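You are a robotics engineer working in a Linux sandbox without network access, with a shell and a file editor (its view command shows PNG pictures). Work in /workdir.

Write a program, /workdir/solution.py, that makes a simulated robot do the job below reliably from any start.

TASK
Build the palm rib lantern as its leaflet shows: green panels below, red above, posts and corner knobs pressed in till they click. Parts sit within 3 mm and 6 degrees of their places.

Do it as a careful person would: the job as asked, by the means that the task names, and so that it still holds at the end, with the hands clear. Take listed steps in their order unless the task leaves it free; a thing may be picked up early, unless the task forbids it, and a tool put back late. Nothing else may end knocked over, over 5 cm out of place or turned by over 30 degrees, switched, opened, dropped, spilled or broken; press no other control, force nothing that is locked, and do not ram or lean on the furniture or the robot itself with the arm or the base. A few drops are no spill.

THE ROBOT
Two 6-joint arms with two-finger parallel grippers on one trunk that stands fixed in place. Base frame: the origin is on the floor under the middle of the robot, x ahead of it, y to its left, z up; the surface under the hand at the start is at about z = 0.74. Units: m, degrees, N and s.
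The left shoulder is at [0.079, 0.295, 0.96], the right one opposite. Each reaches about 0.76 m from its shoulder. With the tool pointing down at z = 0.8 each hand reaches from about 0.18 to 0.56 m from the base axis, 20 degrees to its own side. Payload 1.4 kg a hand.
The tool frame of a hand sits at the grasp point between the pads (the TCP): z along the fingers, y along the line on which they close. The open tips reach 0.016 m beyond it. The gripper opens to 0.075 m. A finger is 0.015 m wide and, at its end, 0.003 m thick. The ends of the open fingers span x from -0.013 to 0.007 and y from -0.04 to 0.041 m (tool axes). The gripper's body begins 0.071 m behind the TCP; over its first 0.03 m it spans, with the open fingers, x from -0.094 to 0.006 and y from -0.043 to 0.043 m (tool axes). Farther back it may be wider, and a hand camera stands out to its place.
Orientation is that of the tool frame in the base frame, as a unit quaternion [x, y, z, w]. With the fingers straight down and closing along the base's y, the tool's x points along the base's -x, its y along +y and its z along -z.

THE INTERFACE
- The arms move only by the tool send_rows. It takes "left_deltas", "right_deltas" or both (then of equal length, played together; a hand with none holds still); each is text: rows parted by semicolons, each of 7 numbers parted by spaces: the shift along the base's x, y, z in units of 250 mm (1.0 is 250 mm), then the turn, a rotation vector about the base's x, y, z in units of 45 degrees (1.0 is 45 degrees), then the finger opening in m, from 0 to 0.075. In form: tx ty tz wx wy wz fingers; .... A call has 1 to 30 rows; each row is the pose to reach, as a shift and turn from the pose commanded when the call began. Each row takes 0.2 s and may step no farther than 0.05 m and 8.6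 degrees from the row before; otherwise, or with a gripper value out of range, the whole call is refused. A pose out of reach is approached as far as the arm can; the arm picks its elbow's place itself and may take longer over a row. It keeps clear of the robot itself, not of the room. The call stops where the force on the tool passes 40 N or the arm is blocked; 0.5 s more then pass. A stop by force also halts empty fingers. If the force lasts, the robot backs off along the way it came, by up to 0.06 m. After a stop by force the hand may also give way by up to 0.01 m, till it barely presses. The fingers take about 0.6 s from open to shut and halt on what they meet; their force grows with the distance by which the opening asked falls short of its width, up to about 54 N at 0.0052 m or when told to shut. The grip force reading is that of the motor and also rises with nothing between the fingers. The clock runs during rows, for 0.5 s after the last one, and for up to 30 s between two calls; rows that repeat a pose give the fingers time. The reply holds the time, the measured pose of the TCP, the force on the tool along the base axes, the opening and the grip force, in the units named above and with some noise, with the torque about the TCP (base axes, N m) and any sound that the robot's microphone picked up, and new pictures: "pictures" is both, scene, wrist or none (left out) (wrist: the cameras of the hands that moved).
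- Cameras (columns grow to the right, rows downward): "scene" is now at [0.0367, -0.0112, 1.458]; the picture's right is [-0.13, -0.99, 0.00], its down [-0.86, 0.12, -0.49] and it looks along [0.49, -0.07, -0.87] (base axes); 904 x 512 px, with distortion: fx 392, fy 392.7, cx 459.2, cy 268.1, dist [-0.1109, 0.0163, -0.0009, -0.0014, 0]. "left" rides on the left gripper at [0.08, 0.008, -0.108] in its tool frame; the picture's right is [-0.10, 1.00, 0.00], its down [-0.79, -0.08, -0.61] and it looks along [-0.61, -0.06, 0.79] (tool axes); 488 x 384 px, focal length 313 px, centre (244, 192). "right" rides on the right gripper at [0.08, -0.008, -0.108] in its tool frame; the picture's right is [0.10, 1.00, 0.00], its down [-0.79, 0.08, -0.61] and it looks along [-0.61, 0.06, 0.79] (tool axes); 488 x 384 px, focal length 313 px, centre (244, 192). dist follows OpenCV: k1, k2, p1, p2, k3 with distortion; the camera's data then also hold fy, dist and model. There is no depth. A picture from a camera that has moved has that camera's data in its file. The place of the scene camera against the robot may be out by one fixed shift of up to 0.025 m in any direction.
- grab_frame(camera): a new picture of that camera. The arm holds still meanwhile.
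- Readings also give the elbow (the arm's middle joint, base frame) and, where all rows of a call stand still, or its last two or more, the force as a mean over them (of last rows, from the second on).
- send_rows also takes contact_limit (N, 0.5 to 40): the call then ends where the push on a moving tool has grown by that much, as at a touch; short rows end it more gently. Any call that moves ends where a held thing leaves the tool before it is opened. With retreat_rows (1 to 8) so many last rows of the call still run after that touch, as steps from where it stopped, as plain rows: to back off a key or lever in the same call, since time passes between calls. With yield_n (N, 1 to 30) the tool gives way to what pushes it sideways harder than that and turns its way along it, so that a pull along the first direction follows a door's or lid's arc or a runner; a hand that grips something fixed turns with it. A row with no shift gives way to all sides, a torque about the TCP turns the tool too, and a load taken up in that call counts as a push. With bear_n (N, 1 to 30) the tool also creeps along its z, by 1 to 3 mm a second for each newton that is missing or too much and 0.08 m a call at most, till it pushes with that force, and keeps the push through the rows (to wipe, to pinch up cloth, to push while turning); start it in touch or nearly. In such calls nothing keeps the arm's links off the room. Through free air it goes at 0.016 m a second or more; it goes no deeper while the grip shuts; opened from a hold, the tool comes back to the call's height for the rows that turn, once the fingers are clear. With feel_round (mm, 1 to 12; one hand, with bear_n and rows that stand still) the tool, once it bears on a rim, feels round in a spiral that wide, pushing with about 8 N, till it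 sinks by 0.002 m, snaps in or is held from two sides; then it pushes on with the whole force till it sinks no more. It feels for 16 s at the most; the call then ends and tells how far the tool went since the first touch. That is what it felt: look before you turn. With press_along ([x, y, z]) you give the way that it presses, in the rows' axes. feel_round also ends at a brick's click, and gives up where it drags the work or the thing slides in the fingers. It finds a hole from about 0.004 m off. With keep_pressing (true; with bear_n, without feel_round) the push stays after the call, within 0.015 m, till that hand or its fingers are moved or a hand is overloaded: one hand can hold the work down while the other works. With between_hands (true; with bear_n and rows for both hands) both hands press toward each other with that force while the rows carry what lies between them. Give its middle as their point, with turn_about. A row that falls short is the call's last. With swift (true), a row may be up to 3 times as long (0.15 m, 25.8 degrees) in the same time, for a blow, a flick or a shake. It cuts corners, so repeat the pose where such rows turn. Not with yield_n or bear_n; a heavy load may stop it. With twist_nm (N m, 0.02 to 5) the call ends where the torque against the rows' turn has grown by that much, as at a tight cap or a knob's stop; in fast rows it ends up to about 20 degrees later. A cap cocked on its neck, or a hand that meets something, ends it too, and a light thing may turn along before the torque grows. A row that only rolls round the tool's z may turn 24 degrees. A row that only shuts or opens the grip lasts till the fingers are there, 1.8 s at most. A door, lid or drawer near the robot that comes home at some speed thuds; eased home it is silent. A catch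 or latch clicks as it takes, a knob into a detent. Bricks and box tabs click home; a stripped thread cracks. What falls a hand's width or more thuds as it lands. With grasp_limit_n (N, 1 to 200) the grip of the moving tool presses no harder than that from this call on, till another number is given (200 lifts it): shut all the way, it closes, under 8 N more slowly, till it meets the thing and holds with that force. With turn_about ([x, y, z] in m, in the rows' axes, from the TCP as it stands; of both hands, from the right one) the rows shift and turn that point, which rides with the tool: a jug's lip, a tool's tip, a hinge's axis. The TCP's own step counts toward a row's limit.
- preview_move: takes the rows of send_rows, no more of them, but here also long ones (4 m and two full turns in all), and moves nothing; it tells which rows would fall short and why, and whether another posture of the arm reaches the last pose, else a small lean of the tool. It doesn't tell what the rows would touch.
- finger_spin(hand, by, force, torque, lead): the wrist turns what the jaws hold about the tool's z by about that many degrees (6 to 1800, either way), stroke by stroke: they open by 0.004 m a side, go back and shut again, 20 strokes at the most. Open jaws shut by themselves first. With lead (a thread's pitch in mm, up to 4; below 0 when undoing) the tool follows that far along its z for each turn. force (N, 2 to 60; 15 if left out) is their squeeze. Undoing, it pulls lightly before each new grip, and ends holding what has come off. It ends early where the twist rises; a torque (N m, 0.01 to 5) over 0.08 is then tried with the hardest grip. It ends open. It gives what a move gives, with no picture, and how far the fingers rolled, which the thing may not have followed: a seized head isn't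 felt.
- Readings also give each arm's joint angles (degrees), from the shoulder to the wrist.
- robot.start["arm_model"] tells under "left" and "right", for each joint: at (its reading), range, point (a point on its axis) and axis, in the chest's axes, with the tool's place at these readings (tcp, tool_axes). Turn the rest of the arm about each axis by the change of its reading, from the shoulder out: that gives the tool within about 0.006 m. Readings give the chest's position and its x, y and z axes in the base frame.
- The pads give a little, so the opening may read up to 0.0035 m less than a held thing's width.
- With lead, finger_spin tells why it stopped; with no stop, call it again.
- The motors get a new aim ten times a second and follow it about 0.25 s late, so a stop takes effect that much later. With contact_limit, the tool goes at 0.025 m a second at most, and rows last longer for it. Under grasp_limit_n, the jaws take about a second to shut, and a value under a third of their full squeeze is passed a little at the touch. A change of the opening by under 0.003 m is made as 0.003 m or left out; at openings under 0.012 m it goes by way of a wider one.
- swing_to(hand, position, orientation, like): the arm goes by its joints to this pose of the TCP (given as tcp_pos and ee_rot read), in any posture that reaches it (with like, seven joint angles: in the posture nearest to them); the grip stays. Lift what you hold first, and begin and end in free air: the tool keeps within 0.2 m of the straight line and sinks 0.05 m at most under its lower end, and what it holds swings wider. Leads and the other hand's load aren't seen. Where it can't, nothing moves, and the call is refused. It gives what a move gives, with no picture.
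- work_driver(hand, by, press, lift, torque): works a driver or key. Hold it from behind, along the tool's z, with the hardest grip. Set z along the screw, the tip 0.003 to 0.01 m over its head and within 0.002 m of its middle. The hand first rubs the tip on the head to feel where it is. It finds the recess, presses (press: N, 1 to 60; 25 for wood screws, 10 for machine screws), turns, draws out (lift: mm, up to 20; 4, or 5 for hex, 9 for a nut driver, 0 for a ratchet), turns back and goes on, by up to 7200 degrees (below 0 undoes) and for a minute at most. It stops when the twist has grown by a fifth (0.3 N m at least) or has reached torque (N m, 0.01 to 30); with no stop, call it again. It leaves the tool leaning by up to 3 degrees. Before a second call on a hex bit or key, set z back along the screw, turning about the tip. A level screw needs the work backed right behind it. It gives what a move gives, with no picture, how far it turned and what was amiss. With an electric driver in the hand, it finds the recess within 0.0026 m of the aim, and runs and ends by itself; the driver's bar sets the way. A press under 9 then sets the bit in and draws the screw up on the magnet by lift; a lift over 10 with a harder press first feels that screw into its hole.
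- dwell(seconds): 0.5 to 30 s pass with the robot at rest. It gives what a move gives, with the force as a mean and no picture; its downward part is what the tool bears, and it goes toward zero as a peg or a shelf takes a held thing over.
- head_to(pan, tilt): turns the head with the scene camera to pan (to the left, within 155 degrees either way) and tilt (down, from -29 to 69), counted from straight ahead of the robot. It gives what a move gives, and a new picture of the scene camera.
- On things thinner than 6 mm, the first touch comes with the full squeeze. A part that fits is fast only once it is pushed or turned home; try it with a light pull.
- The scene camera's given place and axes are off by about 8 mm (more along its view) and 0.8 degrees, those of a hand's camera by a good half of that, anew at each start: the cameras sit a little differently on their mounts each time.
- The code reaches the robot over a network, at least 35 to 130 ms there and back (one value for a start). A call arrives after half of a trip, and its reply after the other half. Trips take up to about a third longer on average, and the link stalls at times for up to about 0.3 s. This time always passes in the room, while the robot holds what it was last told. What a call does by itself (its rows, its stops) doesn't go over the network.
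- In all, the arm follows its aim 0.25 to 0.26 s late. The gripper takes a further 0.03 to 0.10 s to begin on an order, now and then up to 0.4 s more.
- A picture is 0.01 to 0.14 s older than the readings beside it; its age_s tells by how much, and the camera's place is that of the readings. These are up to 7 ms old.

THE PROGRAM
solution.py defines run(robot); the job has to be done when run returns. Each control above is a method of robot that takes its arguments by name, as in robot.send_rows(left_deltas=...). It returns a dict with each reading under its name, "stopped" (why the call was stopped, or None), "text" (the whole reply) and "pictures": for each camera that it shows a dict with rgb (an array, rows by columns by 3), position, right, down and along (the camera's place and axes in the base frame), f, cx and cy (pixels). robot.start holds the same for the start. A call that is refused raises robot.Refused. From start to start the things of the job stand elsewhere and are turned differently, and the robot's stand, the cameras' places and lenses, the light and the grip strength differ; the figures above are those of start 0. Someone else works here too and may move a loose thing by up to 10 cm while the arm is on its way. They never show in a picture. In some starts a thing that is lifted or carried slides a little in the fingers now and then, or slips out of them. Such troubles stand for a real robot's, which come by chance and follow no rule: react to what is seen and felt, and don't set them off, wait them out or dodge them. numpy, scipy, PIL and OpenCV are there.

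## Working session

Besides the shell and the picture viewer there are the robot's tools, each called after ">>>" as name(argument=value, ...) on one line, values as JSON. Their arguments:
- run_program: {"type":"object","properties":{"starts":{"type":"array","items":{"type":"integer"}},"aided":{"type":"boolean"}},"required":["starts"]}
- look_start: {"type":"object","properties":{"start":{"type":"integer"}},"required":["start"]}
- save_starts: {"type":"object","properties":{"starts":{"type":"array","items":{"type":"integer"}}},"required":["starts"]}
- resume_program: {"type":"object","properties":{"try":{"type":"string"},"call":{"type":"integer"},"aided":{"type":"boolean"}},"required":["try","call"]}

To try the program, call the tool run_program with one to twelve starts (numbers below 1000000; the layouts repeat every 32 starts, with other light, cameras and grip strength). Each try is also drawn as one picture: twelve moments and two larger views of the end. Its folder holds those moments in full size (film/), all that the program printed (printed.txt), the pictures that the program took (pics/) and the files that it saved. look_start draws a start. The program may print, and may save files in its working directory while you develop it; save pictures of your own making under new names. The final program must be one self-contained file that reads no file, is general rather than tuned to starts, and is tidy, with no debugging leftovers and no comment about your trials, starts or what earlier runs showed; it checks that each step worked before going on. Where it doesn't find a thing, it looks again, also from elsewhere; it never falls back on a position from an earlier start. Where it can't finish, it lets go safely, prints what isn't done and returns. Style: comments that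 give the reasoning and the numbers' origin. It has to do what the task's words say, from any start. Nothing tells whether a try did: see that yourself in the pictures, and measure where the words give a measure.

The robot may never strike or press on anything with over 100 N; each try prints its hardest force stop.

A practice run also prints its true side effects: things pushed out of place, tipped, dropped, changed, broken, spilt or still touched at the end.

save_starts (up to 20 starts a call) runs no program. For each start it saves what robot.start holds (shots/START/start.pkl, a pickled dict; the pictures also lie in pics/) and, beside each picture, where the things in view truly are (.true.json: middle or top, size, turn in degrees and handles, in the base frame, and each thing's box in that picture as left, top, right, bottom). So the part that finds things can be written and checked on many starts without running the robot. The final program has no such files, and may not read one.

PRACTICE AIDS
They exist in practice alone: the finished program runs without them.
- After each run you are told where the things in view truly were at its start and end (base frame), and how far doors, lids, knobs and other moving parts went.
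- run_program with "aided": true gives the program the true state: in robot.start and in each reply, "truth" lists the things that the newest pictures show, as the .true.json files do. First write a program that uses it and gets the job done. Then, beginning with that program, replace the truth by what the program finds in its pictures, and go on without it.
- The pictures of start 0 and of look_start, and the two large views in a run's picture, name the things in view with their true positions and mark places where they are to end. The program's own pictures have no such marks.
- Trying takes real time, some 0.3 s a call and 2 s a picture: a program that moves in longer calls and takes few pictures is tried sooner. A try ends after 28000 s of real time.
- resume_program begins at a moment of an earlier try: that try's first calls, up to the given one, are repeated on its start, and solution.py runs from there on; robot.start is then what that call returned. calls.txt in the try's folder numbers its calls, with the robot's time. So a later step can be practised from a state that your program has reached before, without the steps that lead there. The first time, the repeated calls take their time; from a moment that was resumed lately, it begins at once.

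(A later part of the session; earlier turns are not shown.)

>>> run_program(starts=[18], aided=true)

```text
start 18: the program ran to its end; ended at 63 s after 32 calls; force stops 0; side effects: none; picture: runs/005_start18/film.png
truly, at the start (base frame, m): lantern base middle [0.366, -0.033, 0.752], turned -87.0 degrees; candle cup middle [0.491, 0.067, 0.751], turned -155.0 degrees; battery candle middle [0.393, -0.147, 0.771], turned -94.0 degrees; green woven panel middle [0.285, 0.269, 0.776], turned -90.0 degrees; green woven panel middle [0.335, 0.141, 0.776], turned -90.0 degrees; green woven panel middle [0.435, 0.269, 0.776], turned -90.0 degrees; green woven panel middle [0.385, 0.141, 0.776], turned -90.0 degrees; red woven panel middle [0.335, 0.269, 0.776], turned -90.0 degrees; red woven panel middle [0.285, 0.141, 0.776], turned -90.0 degrees; red woven panel middle [0.385, 0.269, 0.776], turned -90.0 degrees; red woven panel middle [0.435, 0.141, 0.776], turned -90.0 degrees; top frame middle [0.286, -0.494, 0.745], turned 75.0 degrees; lantern roof middle [0.283, -0.25, 0.765], turned 48.0 degrees; grooved post middle [0.45, -0.235, 0.829], turned -90.0 degrees; corner knob middle [0.47, -0.18, 0.752], turned 57.0 degrees; grooved post middle [0.45, -0.285, 0.829], turned -90.0 degrees
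truly, at the end (base frame, m): lantern base middle [0.366, -0.033, 0.752], turned -87.0 degrees; candle cup middle [0.491, 0.067, 0.751], turned -155.0 degrees; battery candle middle [0.393, -0.147, 0.771], turned -94.0 degrees; green woven panel middle [0.285, 0.269, 0.776], turned -90.0 degrees; green woven panel middle [0.335, 0.141, 0.776], turned -90.0 degrees; green woven panel middle [0.435, 0.269, 0.776], turned -90.0 degrees; green woven panel middle [0.385, 0.141, 0.776], turned -90.0 degrees; red woven panel middle [0.335, 0.269, 0.776], turned -90.0 degrees; red woven panel middle [0.285, 0.141, 0.776], turned -90.0 degrees; red woven panel middle [0.385, 0.269, 0.776], turned -90.0 degrees; red woven panel middle [0.435, 0.137, 0.776], turned -90.0 degrees; top frame middle [0.286, -0.494, 0.745], turned 75.0 degrees; lantern roof middle [0.283, -0.25, 0.765], turned 48.0 degrees; grooved post middle [0.45, -0.235, 0.829], turned -90.0 degrees; corner knob middle [0.47, -0.18, 0.752], turned 57.0 degrees; grooved post middle [0.45, -0.285, 0.829], turned -90.0 degrees
one
view right t 30.7 cmd [ 0.3967 -0.3105  0.9201] err [0.6 1.5 1.5] rerr [-0.02  0.23 -0.26] F [0.7, 0.7, 1.5] op 0.0749 0.1 J [-1.9, -11.9, 0.0, 137.8, 9.3, 88.9, -1.2] None
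view right t 32.1 cmd [ 0.3952 -0.3113  0.9037] err [0.2 2.1 1.2] rerr [ 0.28 -0.38 -0.16] F [-2.0, 0.1, -0.1] op 0.0749 0.0 J [-2.0, -0.9, 0.0, 125.4, 25.1, 88.8, -1.4] None
view right t 33.5 cmd [ 0.3948 -0.3121  0.8764] err [-0.9  1.2  1.3] rerr [ 0.23 -0.15  0.04] F [-1.4, 1.3, 0.5] op 0.0749 0.1 J [-2.1, 9.3, 0.0, 118.3, 32.3, 89.0, -2.0] None
view right t 36.7 cmd [ 0.246  -0.4761  0.8579] err [ 2.5 -1.7  1.3] rerr [-0.14 -0.08  0.45] F [0.0, -1.1, 1.1] op 0.0749 0.2 J [-41.3, 12.7, 0.0, 118.9, 48.3, 90.1, -11.7] None
view right t 38.3 cmd [ 0.2889 -0.4981  0.8171] err [-0.3 -0.6  1.9] rerr [-0.08 -0.17 -0.25] F [-2.5, 1.0, -0.7] op 0.0749 0.0 J [-38.4, 43.8, 0.0, 88.5, 67.3, 92.8, -7.6] None
view right t 40.1 cmd [ 0.2806 -0.4888  0.8169] err [-0.6  0.2 -2.1] rerr [0.13 0.5  0.57] F [2.4, -1.9, -1.1] op 0.0749 0.0 J [-44.2, 32.7, 0.0, 104.4, 53.0, 87.7, 15.1] None
view right t 42.9 cmd [ 0.265  -0.2553  0.8346] err [-0.1  3.4 -0.8] rerr [ 0.19  0.48 -0.36] F [0.9, 0.3, -1.5] op 0.0749 0.0 J [12.4, 6.9, 0.0, 132.8, 40.7, 89.8, 2.8] None
view right t 44.2 cmd [ 0.2861 -0.2502  0.8087] err [0.4 2.2 1.2] rerr [-0.03 -0.09  0.14] F [-2.6, -0.4, 0.2] op 0.0749 0.0 J [12.3, 23.3, 0.0, 120.7, 45.8, 89.7, 2.2] None
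view left t 52.2 cmd [0.327  0.2032 0.9166] err [-1.6  0.5  1.3] rerr [-0.23 -0.46 -0.  ] F [-0.1, -0.6, 0.1] op 0.0749 0.1 J [17.2, 12.5, 0.0, 104.9, 62.2, 89.9, 17.2] None
view left t 53.8 cmd [0.3395 0.1405 0.8449] err [-1.7 -0.6  1.3] rerr [-0.34 -0.23  0.  ] F [-0.3, 0.9, 0.3] op 0.0749 0.1 J [26.4, 25.1, 0.0, 105.1, 49.5, 89.8, 26.3] None
view left t 55.4 cmd [0.2634 0.1409 0.8402] err [ 1.5 -1.4 -2. ] rerr [-0.15  0.55  0.21] F [2.3, -1.0, -0.4] op 0.0749 0.1 J [40.0, 0.4, 0.0, 137.9, 26.5, 102.3, 38.5] None
view left t 58.4 cmd [0.335  0.1997 0.854 ] err [-0.7 -0.4  0.1] rerr [-0.1  -0.35  0.2 ] F [-2.3, 0.0, 0.2] op 0.0749 0.0 J [26.2, 17.1, 0.0, 114.4, 48.1, 90.0, -43.7] None
view left t 60.0 cmd [0.3845 0.2645 0.8449] err [-2.8  0.3 -0.6] rerr [0.16 0.   0.16] F [-2.5, 0.4, 0.2] op 0.0749 0.0 J [13.9, 20.3, 0.0, 112.7, 47.1, 90.1, -76.0] None
skip [0.491, 0.067, 0.75] [0.4912 0.0668 0.814 ] None
view left t 62.8 cmd [0.4678 0.0803 0.8081] err [-0.8  2.8  2.5] rerr [0.16 0.22 0.11] F [-2.4, 1.4, -0.3] op 0.0749 0.0 J [27.9, 37.4, 0.0, 95.5, 22.4, 89.2, -1.8] None
```

```bash
cd /workdir/runs/005_start18; cut -c1-250 printed.txt | head -24; ls . pics | tr '\n' ' '; cat > /workdir/dev/mont.py <<'E'
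import sys,cv2,numpy as np,glob,os
# usage: mont.py out cols scale files...
out,cols,sc=sys.argv[1],int(sys.argv[2]),float(sys.argv[3])
ims=[]
for f in sys.argv[4:]:
    a=cv2.imread(f)
    if 'scene' not in f and a.shape[0]==384: a=a[::-1,::-1].copy()
    a=cv2.resize(a,(int(488*sc),int(384*sc)) if a.shape[0]==384 else None,fx=sc,fy=sc,interpolation=cv2.INTER_CUBIC if sc>=1 else cv2.INTER_AREA)
    cv2.putText(a,os.path.basename(f)[:-4],(4,14),0,0.5,(0,255,255),1); ims.append(a)
h=max(a.shape[0] for a in ims); w=max(a.shape[1] for a in ims)
ims=[cv2.copyMakeBorder(a,0,h-a.shape[0],0,w-a.shape[1],0) for a in ims]
while len(ims)%cols: ims.append(ims[0]*0)
cv2.imwrite(out,np.vstack([np.hstack(ims[i:i+cols]) for i in range(0,len(ims),cols)]))
E
python3 /workdir/dev/mont.py /tmp/a.png 4 1 $(ls pics/0[0-9][0-9]_right.png | sed -n 2,17p)
```

```text
 left t 3.0 cmd [0.1688 0.4884 1.0358] err [ 1.9  1.6 -0.1] rerr [0.21 0.17 0.15] F [1.9, 0.7, 0.6] op 0.0749 0.0 J [-59.6, -9.6, 0.0, 99.7, 79.8, 90.4, 0.6] None
 right t 5.4 cmd [ 0.1688 -0.4884  1.0358] err [ 0.7 -1.8 -0.7] rerr [-0.14  0.53 -0.18] F [0.6, -1.7, 1.2] op 0.0749 0.0 J [-59.7, -9.5, 0.0, 99.7, 79.9, 90.5, 0.4] None
[{'name': 'lantern base', 'centre': [0.366, -0.033, 0.752], 'size': [0.15, 0.15, 0.024], 'yaw': -87.0, 'tilt': 0, 'foot_top_z': [0.74, 0.764]}, {'name': 'candle cup', 'centre': [0.491, 0.067, 0.751], 'size': [0.045, 0.045, 0.022], 'yaw': -155.0, 'til
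view right t 11.1 cmd [ 0.3224 -0.0644  0.8892] err [-0.1 -0.8  3.2] rerr [ 0.23 -0.41 -0.09] F [-1.0, 0.0, 1.0] op 0.0749 0.0 J [40.6, 29.1, 0.0, 88.0, 62.6, 90.1, 10.7] None
skip [0.366, -0.033, 0.764] [ 0.3619 -0.0389  0.8506] [38.9453 60.9193 46.7233 87.1831 87.6936  8.6452]
view right t 12.8 cmd [ 0.3588 -0.0351  0.8309] err [-1.1  0.3 -1. ] rerr [ 0.04 -0.36  0.46] F [-2.6, -2.0, 0.3] op 0.0749 0.1 J [35.8, 50.0, 0.0, 69.7, 68.1, 84.4, 35.0] None
view right t 15.4 cmd [ 0.3642 -0.0403  0.8309] err [0.3 0.1 0.9] rerr [ 0.27  0.08 -0.3 ] F [-1.0, -1.8, 0.7] op 0.0749 0.2 J [43.3, 54.2, 0.0, 61.7, 73.5, 92.6, -16.2] None
view right t 17.6 cmd [ 0.32   -0.0631  0.8312] err [-0.5  1.  -0.5] rerr [-0.22  0.61  0.38] F [1.6, 1.0, 0.7] op 0.0749 0.0 J [43.0, 18.5, 0.0, 118.5, 24.1, 94.0, 11.9] None
skip [0.366, -0.033, 0.764] [ 0.3775 -0.0271  0.8006] None
view right t 21.2 cmd [ 0.4477 -0.3105  0.9631] err [ 1.1 -2.9  1.8] rerr [-0.57 -0.23 -0.34] F [-3.8, 0.4, -2.3] op 0.0749 0.0 J [-1.6, 38.0, 0.0, 57.2, 84.5, 90.6, -1.2] None
skip [0.45, -0.31, 0.89] [ 0.4717 -0.3093  0.9317] None
view right t 23.0 cmd [ 0.4551 -0.3068  0.9449] err [ 0.1 -1.4 -0.3] rerr [-0.2   0.3  -0.45] F [-0.7, -0.4, 0.1] op 0.0749 0.0 J [1.9, 38.2, 0.0, 61.7, 80.5, 90.2, -27.7] None
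view right t 25.6 cmd [ 0.4553 -0.3128  0.9449] err [-0.1  1.8  0.6] rerr [-0.25 -0.05  0.57] F [-1.3, 0.7, 0.0] op 0.0749 0.0 J [-4.2, 38.1, 0.0, 61.5, 80.3, 90.2, 25.2] None
view right t 27.8 cmd [ 0.4277 -0.3097  0.9406] err [ 1.7 -1.1  0.9] rerr [-0.13  0.09 -0.39] F [3.2, -1.0, 0.4] op 0.0749 0.0 J [-1.8, 4.6, 0.0, 110.9, 34.6, 89.4, -1.3] None
view right t 30.7 cmd [ 0.3967 -0.3105  0.9201] err [0.6 1.5 1.5] rerr [-0.02  0.23 -0.26] F [0.7, 0.7, 1.5] op 0.0749 0.1 J [-1.9, -11.9, 0.0, 137.8, 9.3, 88.9, -1.2] None
view right t 32.1 cmd [ 0.3952 -0.3113  0.9037] err [0.2 2.1 1.2] rerr [ 0.28 -0.38 -0.16] F [-2.0, 0.1, -0.1] op 0.0749 0.0 J [-2.0, -0.9, 0.0, 125.4, 25.1, 88.8, -1.4] None
view right t 33.5 cmd [ 0.3948 -0.3121  0.8764] err [-0.9  1.2  1.3] rerr [ 0.23 -0.15  0.04] F [-1.4, 1.3, 0.5] op 0.0749 0.1 J [-2.1, 9.3, 0.0, 118.3, 32.3, 89.0, -2.0] None
view right t 36.7 cmd [ 0.246  -0.4761  0.8579] err [ 2.5 -1.7  1.3] rerr [-0.14 -0.08  0.45] F [0.0, -1.1, 1.1] op 0.0749 0.2 J [-41.3, 12.7, 0.0, 118.9, 48.3, 90.1, -11.7] None
view right t 38.3 cmd [ 0.2889 -0.4981  0.8171] err [-0.3 -0.6  1.9] rerr [-0.08 -0.17 -0.25] F [-2.5, 1.0, -0.7] op 0.0749 0.0 J [-38.4, 43.8, 0.0, 88.5, 67.3, 92.8, -7.6] None
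view right t 40.1 cmd [ 0.2806 -0.4888  0.8169] err [-0.6  0.2 -2.1] rerr [0.13 0.5  0.57] F [2.4, -1.9, -1.1] op 0.0749 0.0 J [-44.2, 32.7, 0.0, 104.4, 53.0, 87.7, 15.1] None
view right t 42.9 cmd [ 0.265  -0.2553  0.8346] err [-0.1  3.4 -0.8] rerr [ 0.19  0.48 -0.36] F [0.9, 0.3, -1.5] op 0.0749 0.0 J [12.4, 6.9, 0.0, 132.8, 40.7, 89.8, 2.8] None
view right t 44.2 cmd [ 0.2861 -0.2502  0.8087] err [0.4 2.2 1.2] rerr [-0.03 -0.09  0.14] F [-2.6, -0.4, 0.2] op 0.0749 0.0 J [12.3, 23.3, 0.0, 120.7, 45.8, 89.7, 2.2] None
view left t 52.2 cmd [0.327  0.2032 0.9166] err [-1.6  0.5  1.3] rerr [-0.23 -0.46 -0.  ] F [-0.1, -0.6, 0.1] op 0.0749 0.1 J [17.2, 12.5, 0.0, 104.9, 62.2, 89.9, 17.2] None
view left t 53.8 cmd [0.3395 0.1405 0.8449] err [-1.7 -0.6  1.3] rerr [-0.34 -0.23  0.  ] F [-0.3, 0.9, 0.3] op 0.0749 0.1 J [26.4, 25.1, 0.0, 105.1, 49.5, 89.8, 26.3] None
.: calls.txt film film.png log.pkl pics printed.txt solution.py  pics: 000_left.json 000_left.png 000_right.json 000_right.png 000_scene.json 000_scene.png 004_scene.json 004_scene.png 006_right.json 006_right.png 007_right.json 007_right.png 009_right.json 009_right.png 010_right.json 010_right.png 013_right.json 013_right.png 014_right.json 014_right.png 015_right.json 015_right.png 017_right.json 017_right.png 019_right.json 019_right.png 021_right.json 021_right.png 022_right.json 022_right.png 024_right.json 024_right.png 026_right.json 026_right.png 027_right.json 027_right.png 028_right.json 028_right.png 030_right.json 030_right.png 035_left.json 035_left.png 036_left.json 036_left.png 038_left.json 038_left.png 039_left.json 039_left.png 040_left.json 040_left.png 042_left.json 042_left.png 
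```

View /tmp/a.png

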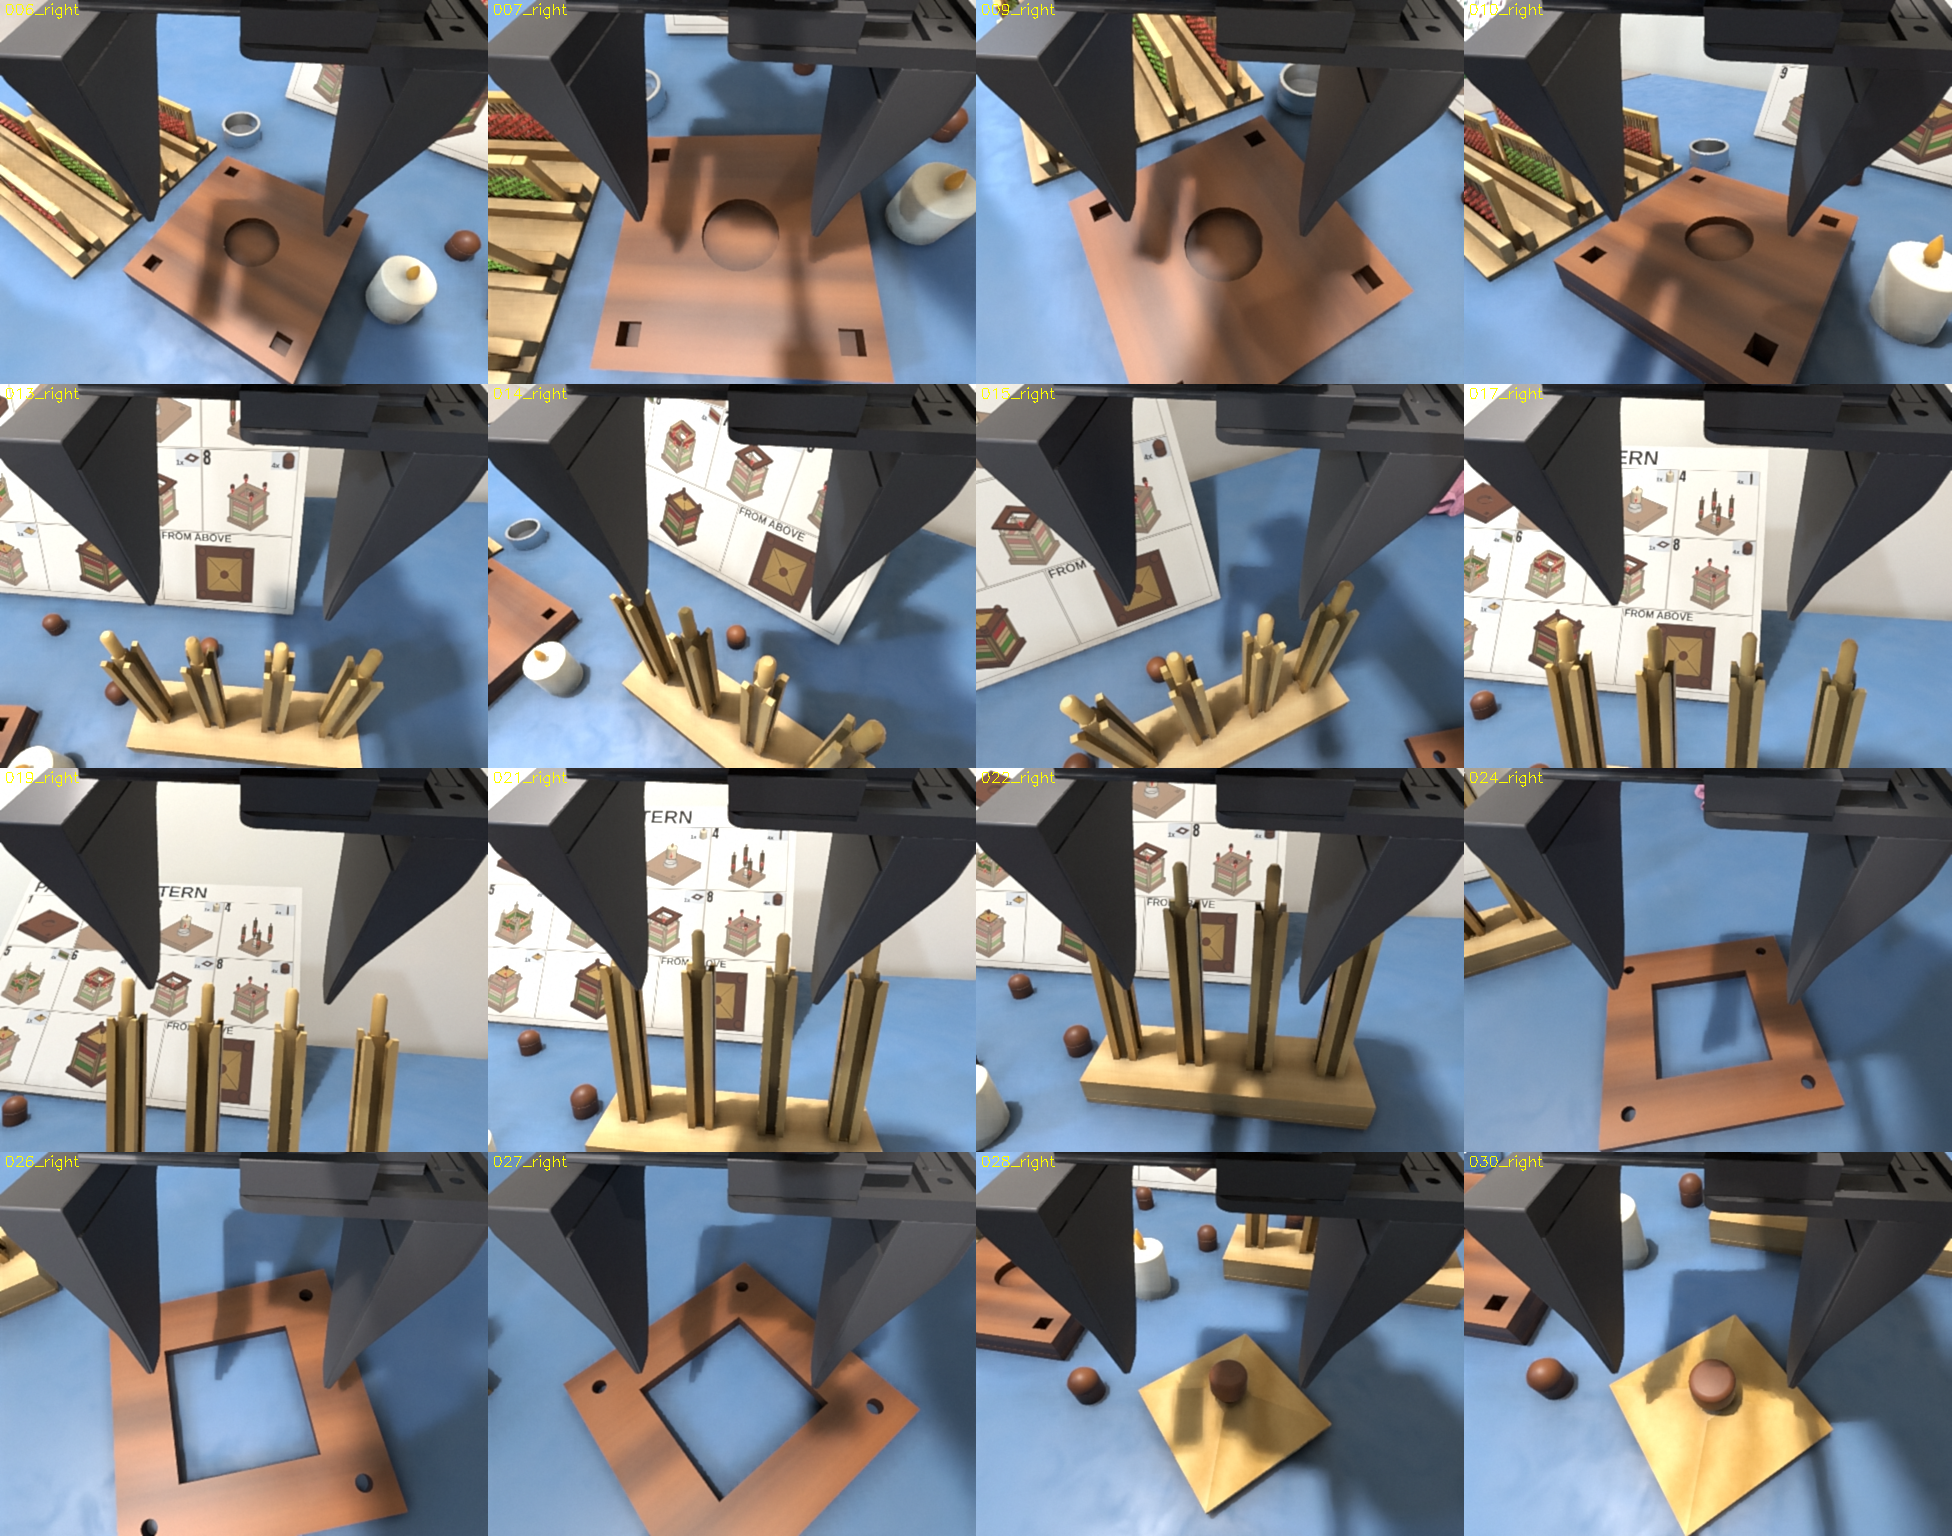

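```bash
cd /workdir/runs/005_start18; python3 /workdir/dev/mont.py /tmp/a.png 3 1.35 $(ls pics/0[0-9][0-9]_left.png | sed -n 2,7p); python3 -c "
import cv2,numpy as np
def c(f,x,y,w,h,s):
    a=cv2.imread(f)[::-1,::-1]; return cv2.resize(a[y:y+h,x:x+w],None,fx=s,fy=s,interpolation=cv2.INTER_CUBIC)
cv2.imwrite('/tmp/b.png',np.vstack([np.hstack([c('pics/014_right.png',170,210,160,160,5),c('pics/013_right.png',240,224,160,160,5)]),np.hstack([c('pics/019_right.png',160,190,160,160,5),c('pics/022_right.png',160,80,160,160,5)])]))
"
```

```text
(no output)
```

View /tmp/a.png

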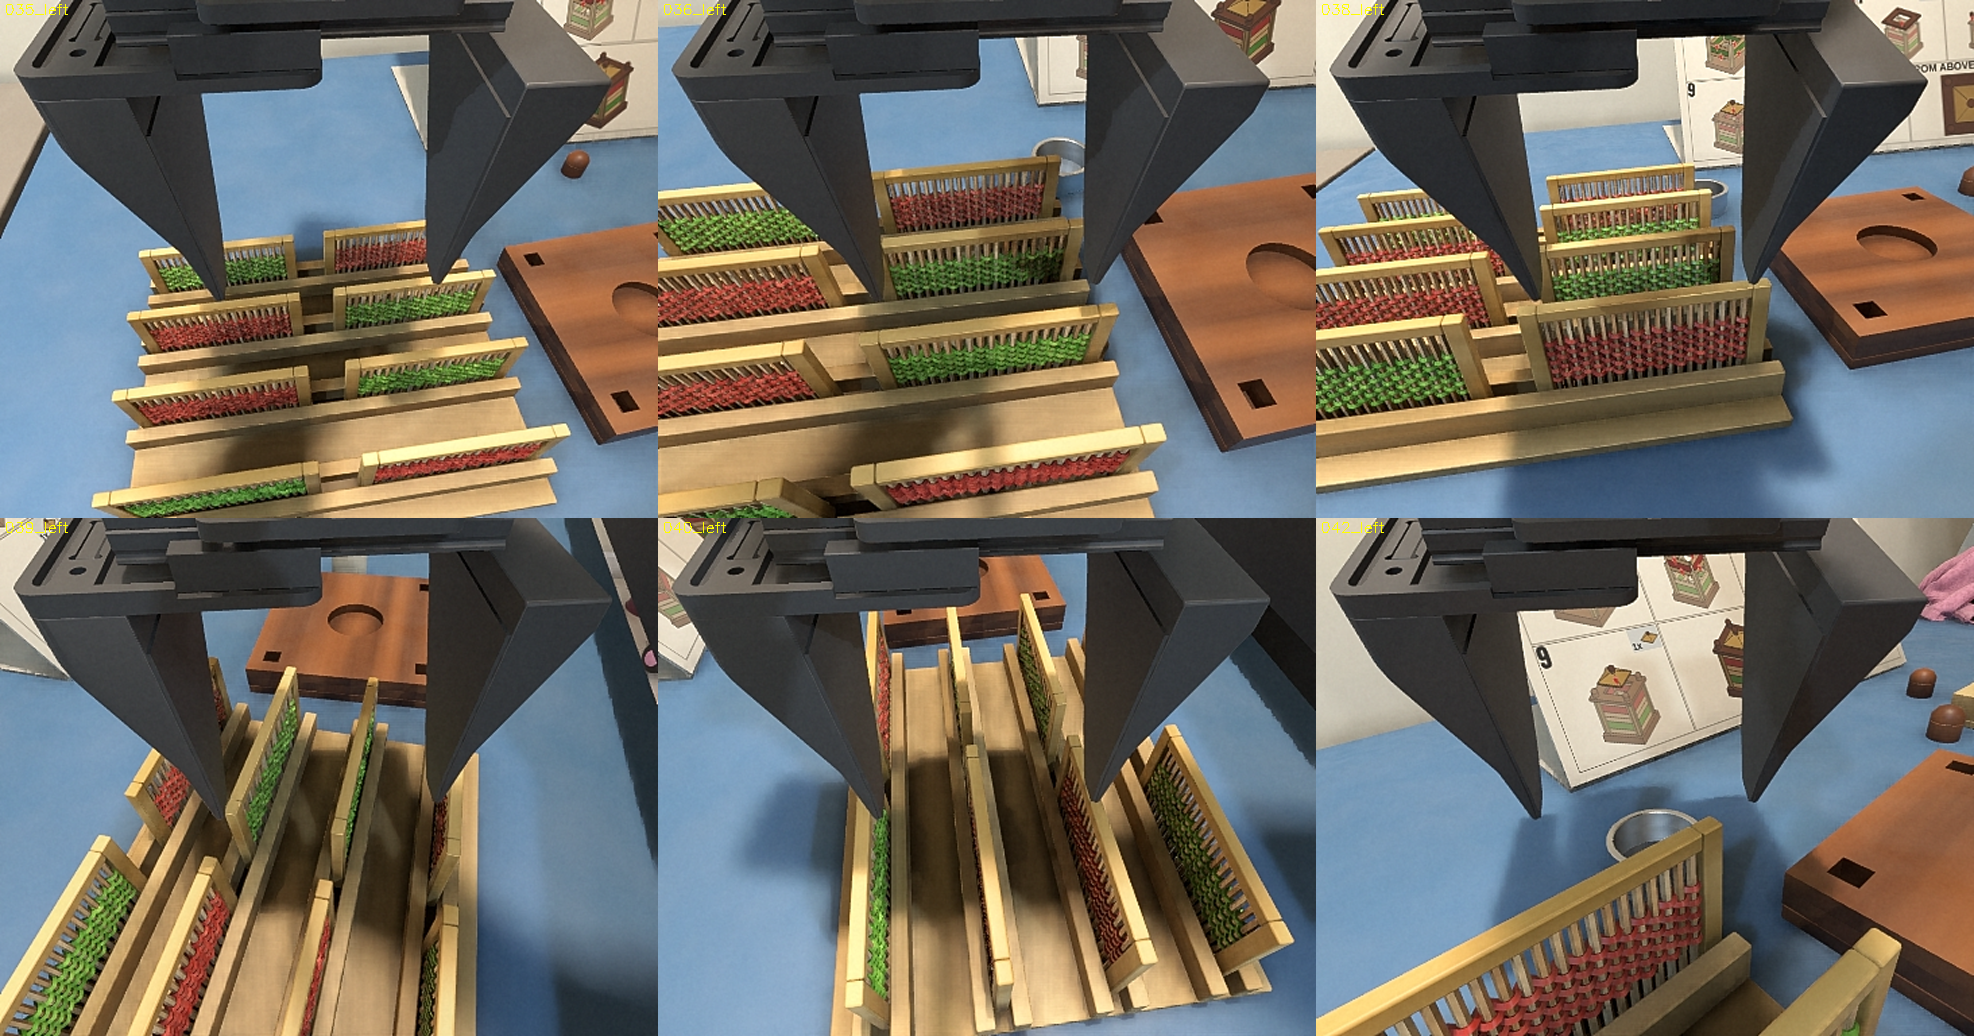

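View /tmp/b.png

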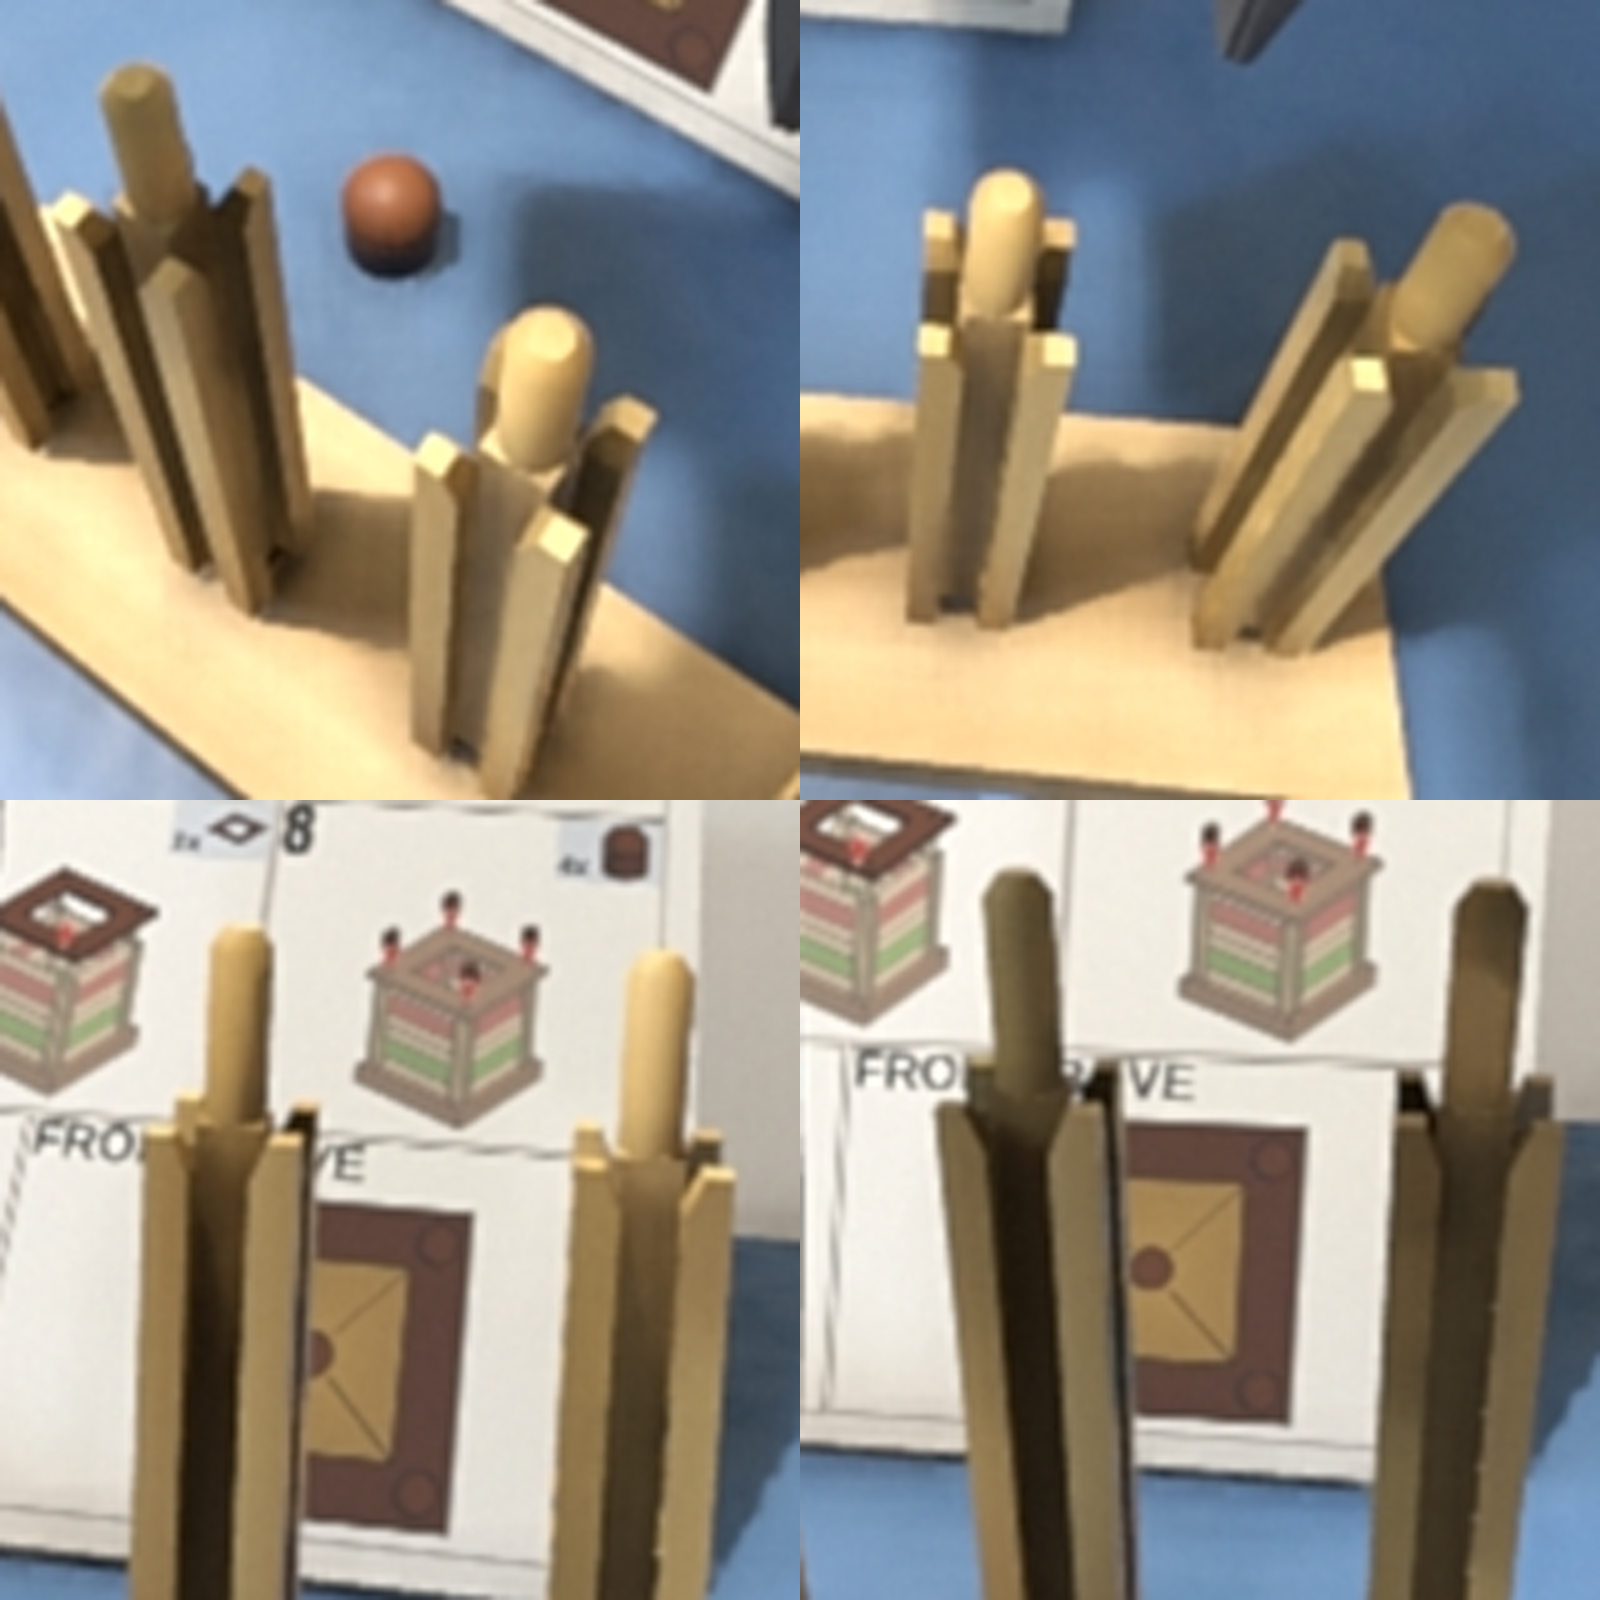

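```bash
cd /workdir; python3 dev/mont.py /tmp/a.png 4 0.55 $(for i in $(seq 0 15); do echo shots/$i/pics/000_scene.png; done);python3 dev/mont.py /tmp/b.png 4 0.55 $(for i in $(seq 16 31); do echo shots/$i/pics/000_scene.png; done)
```

```text
(no output)
```

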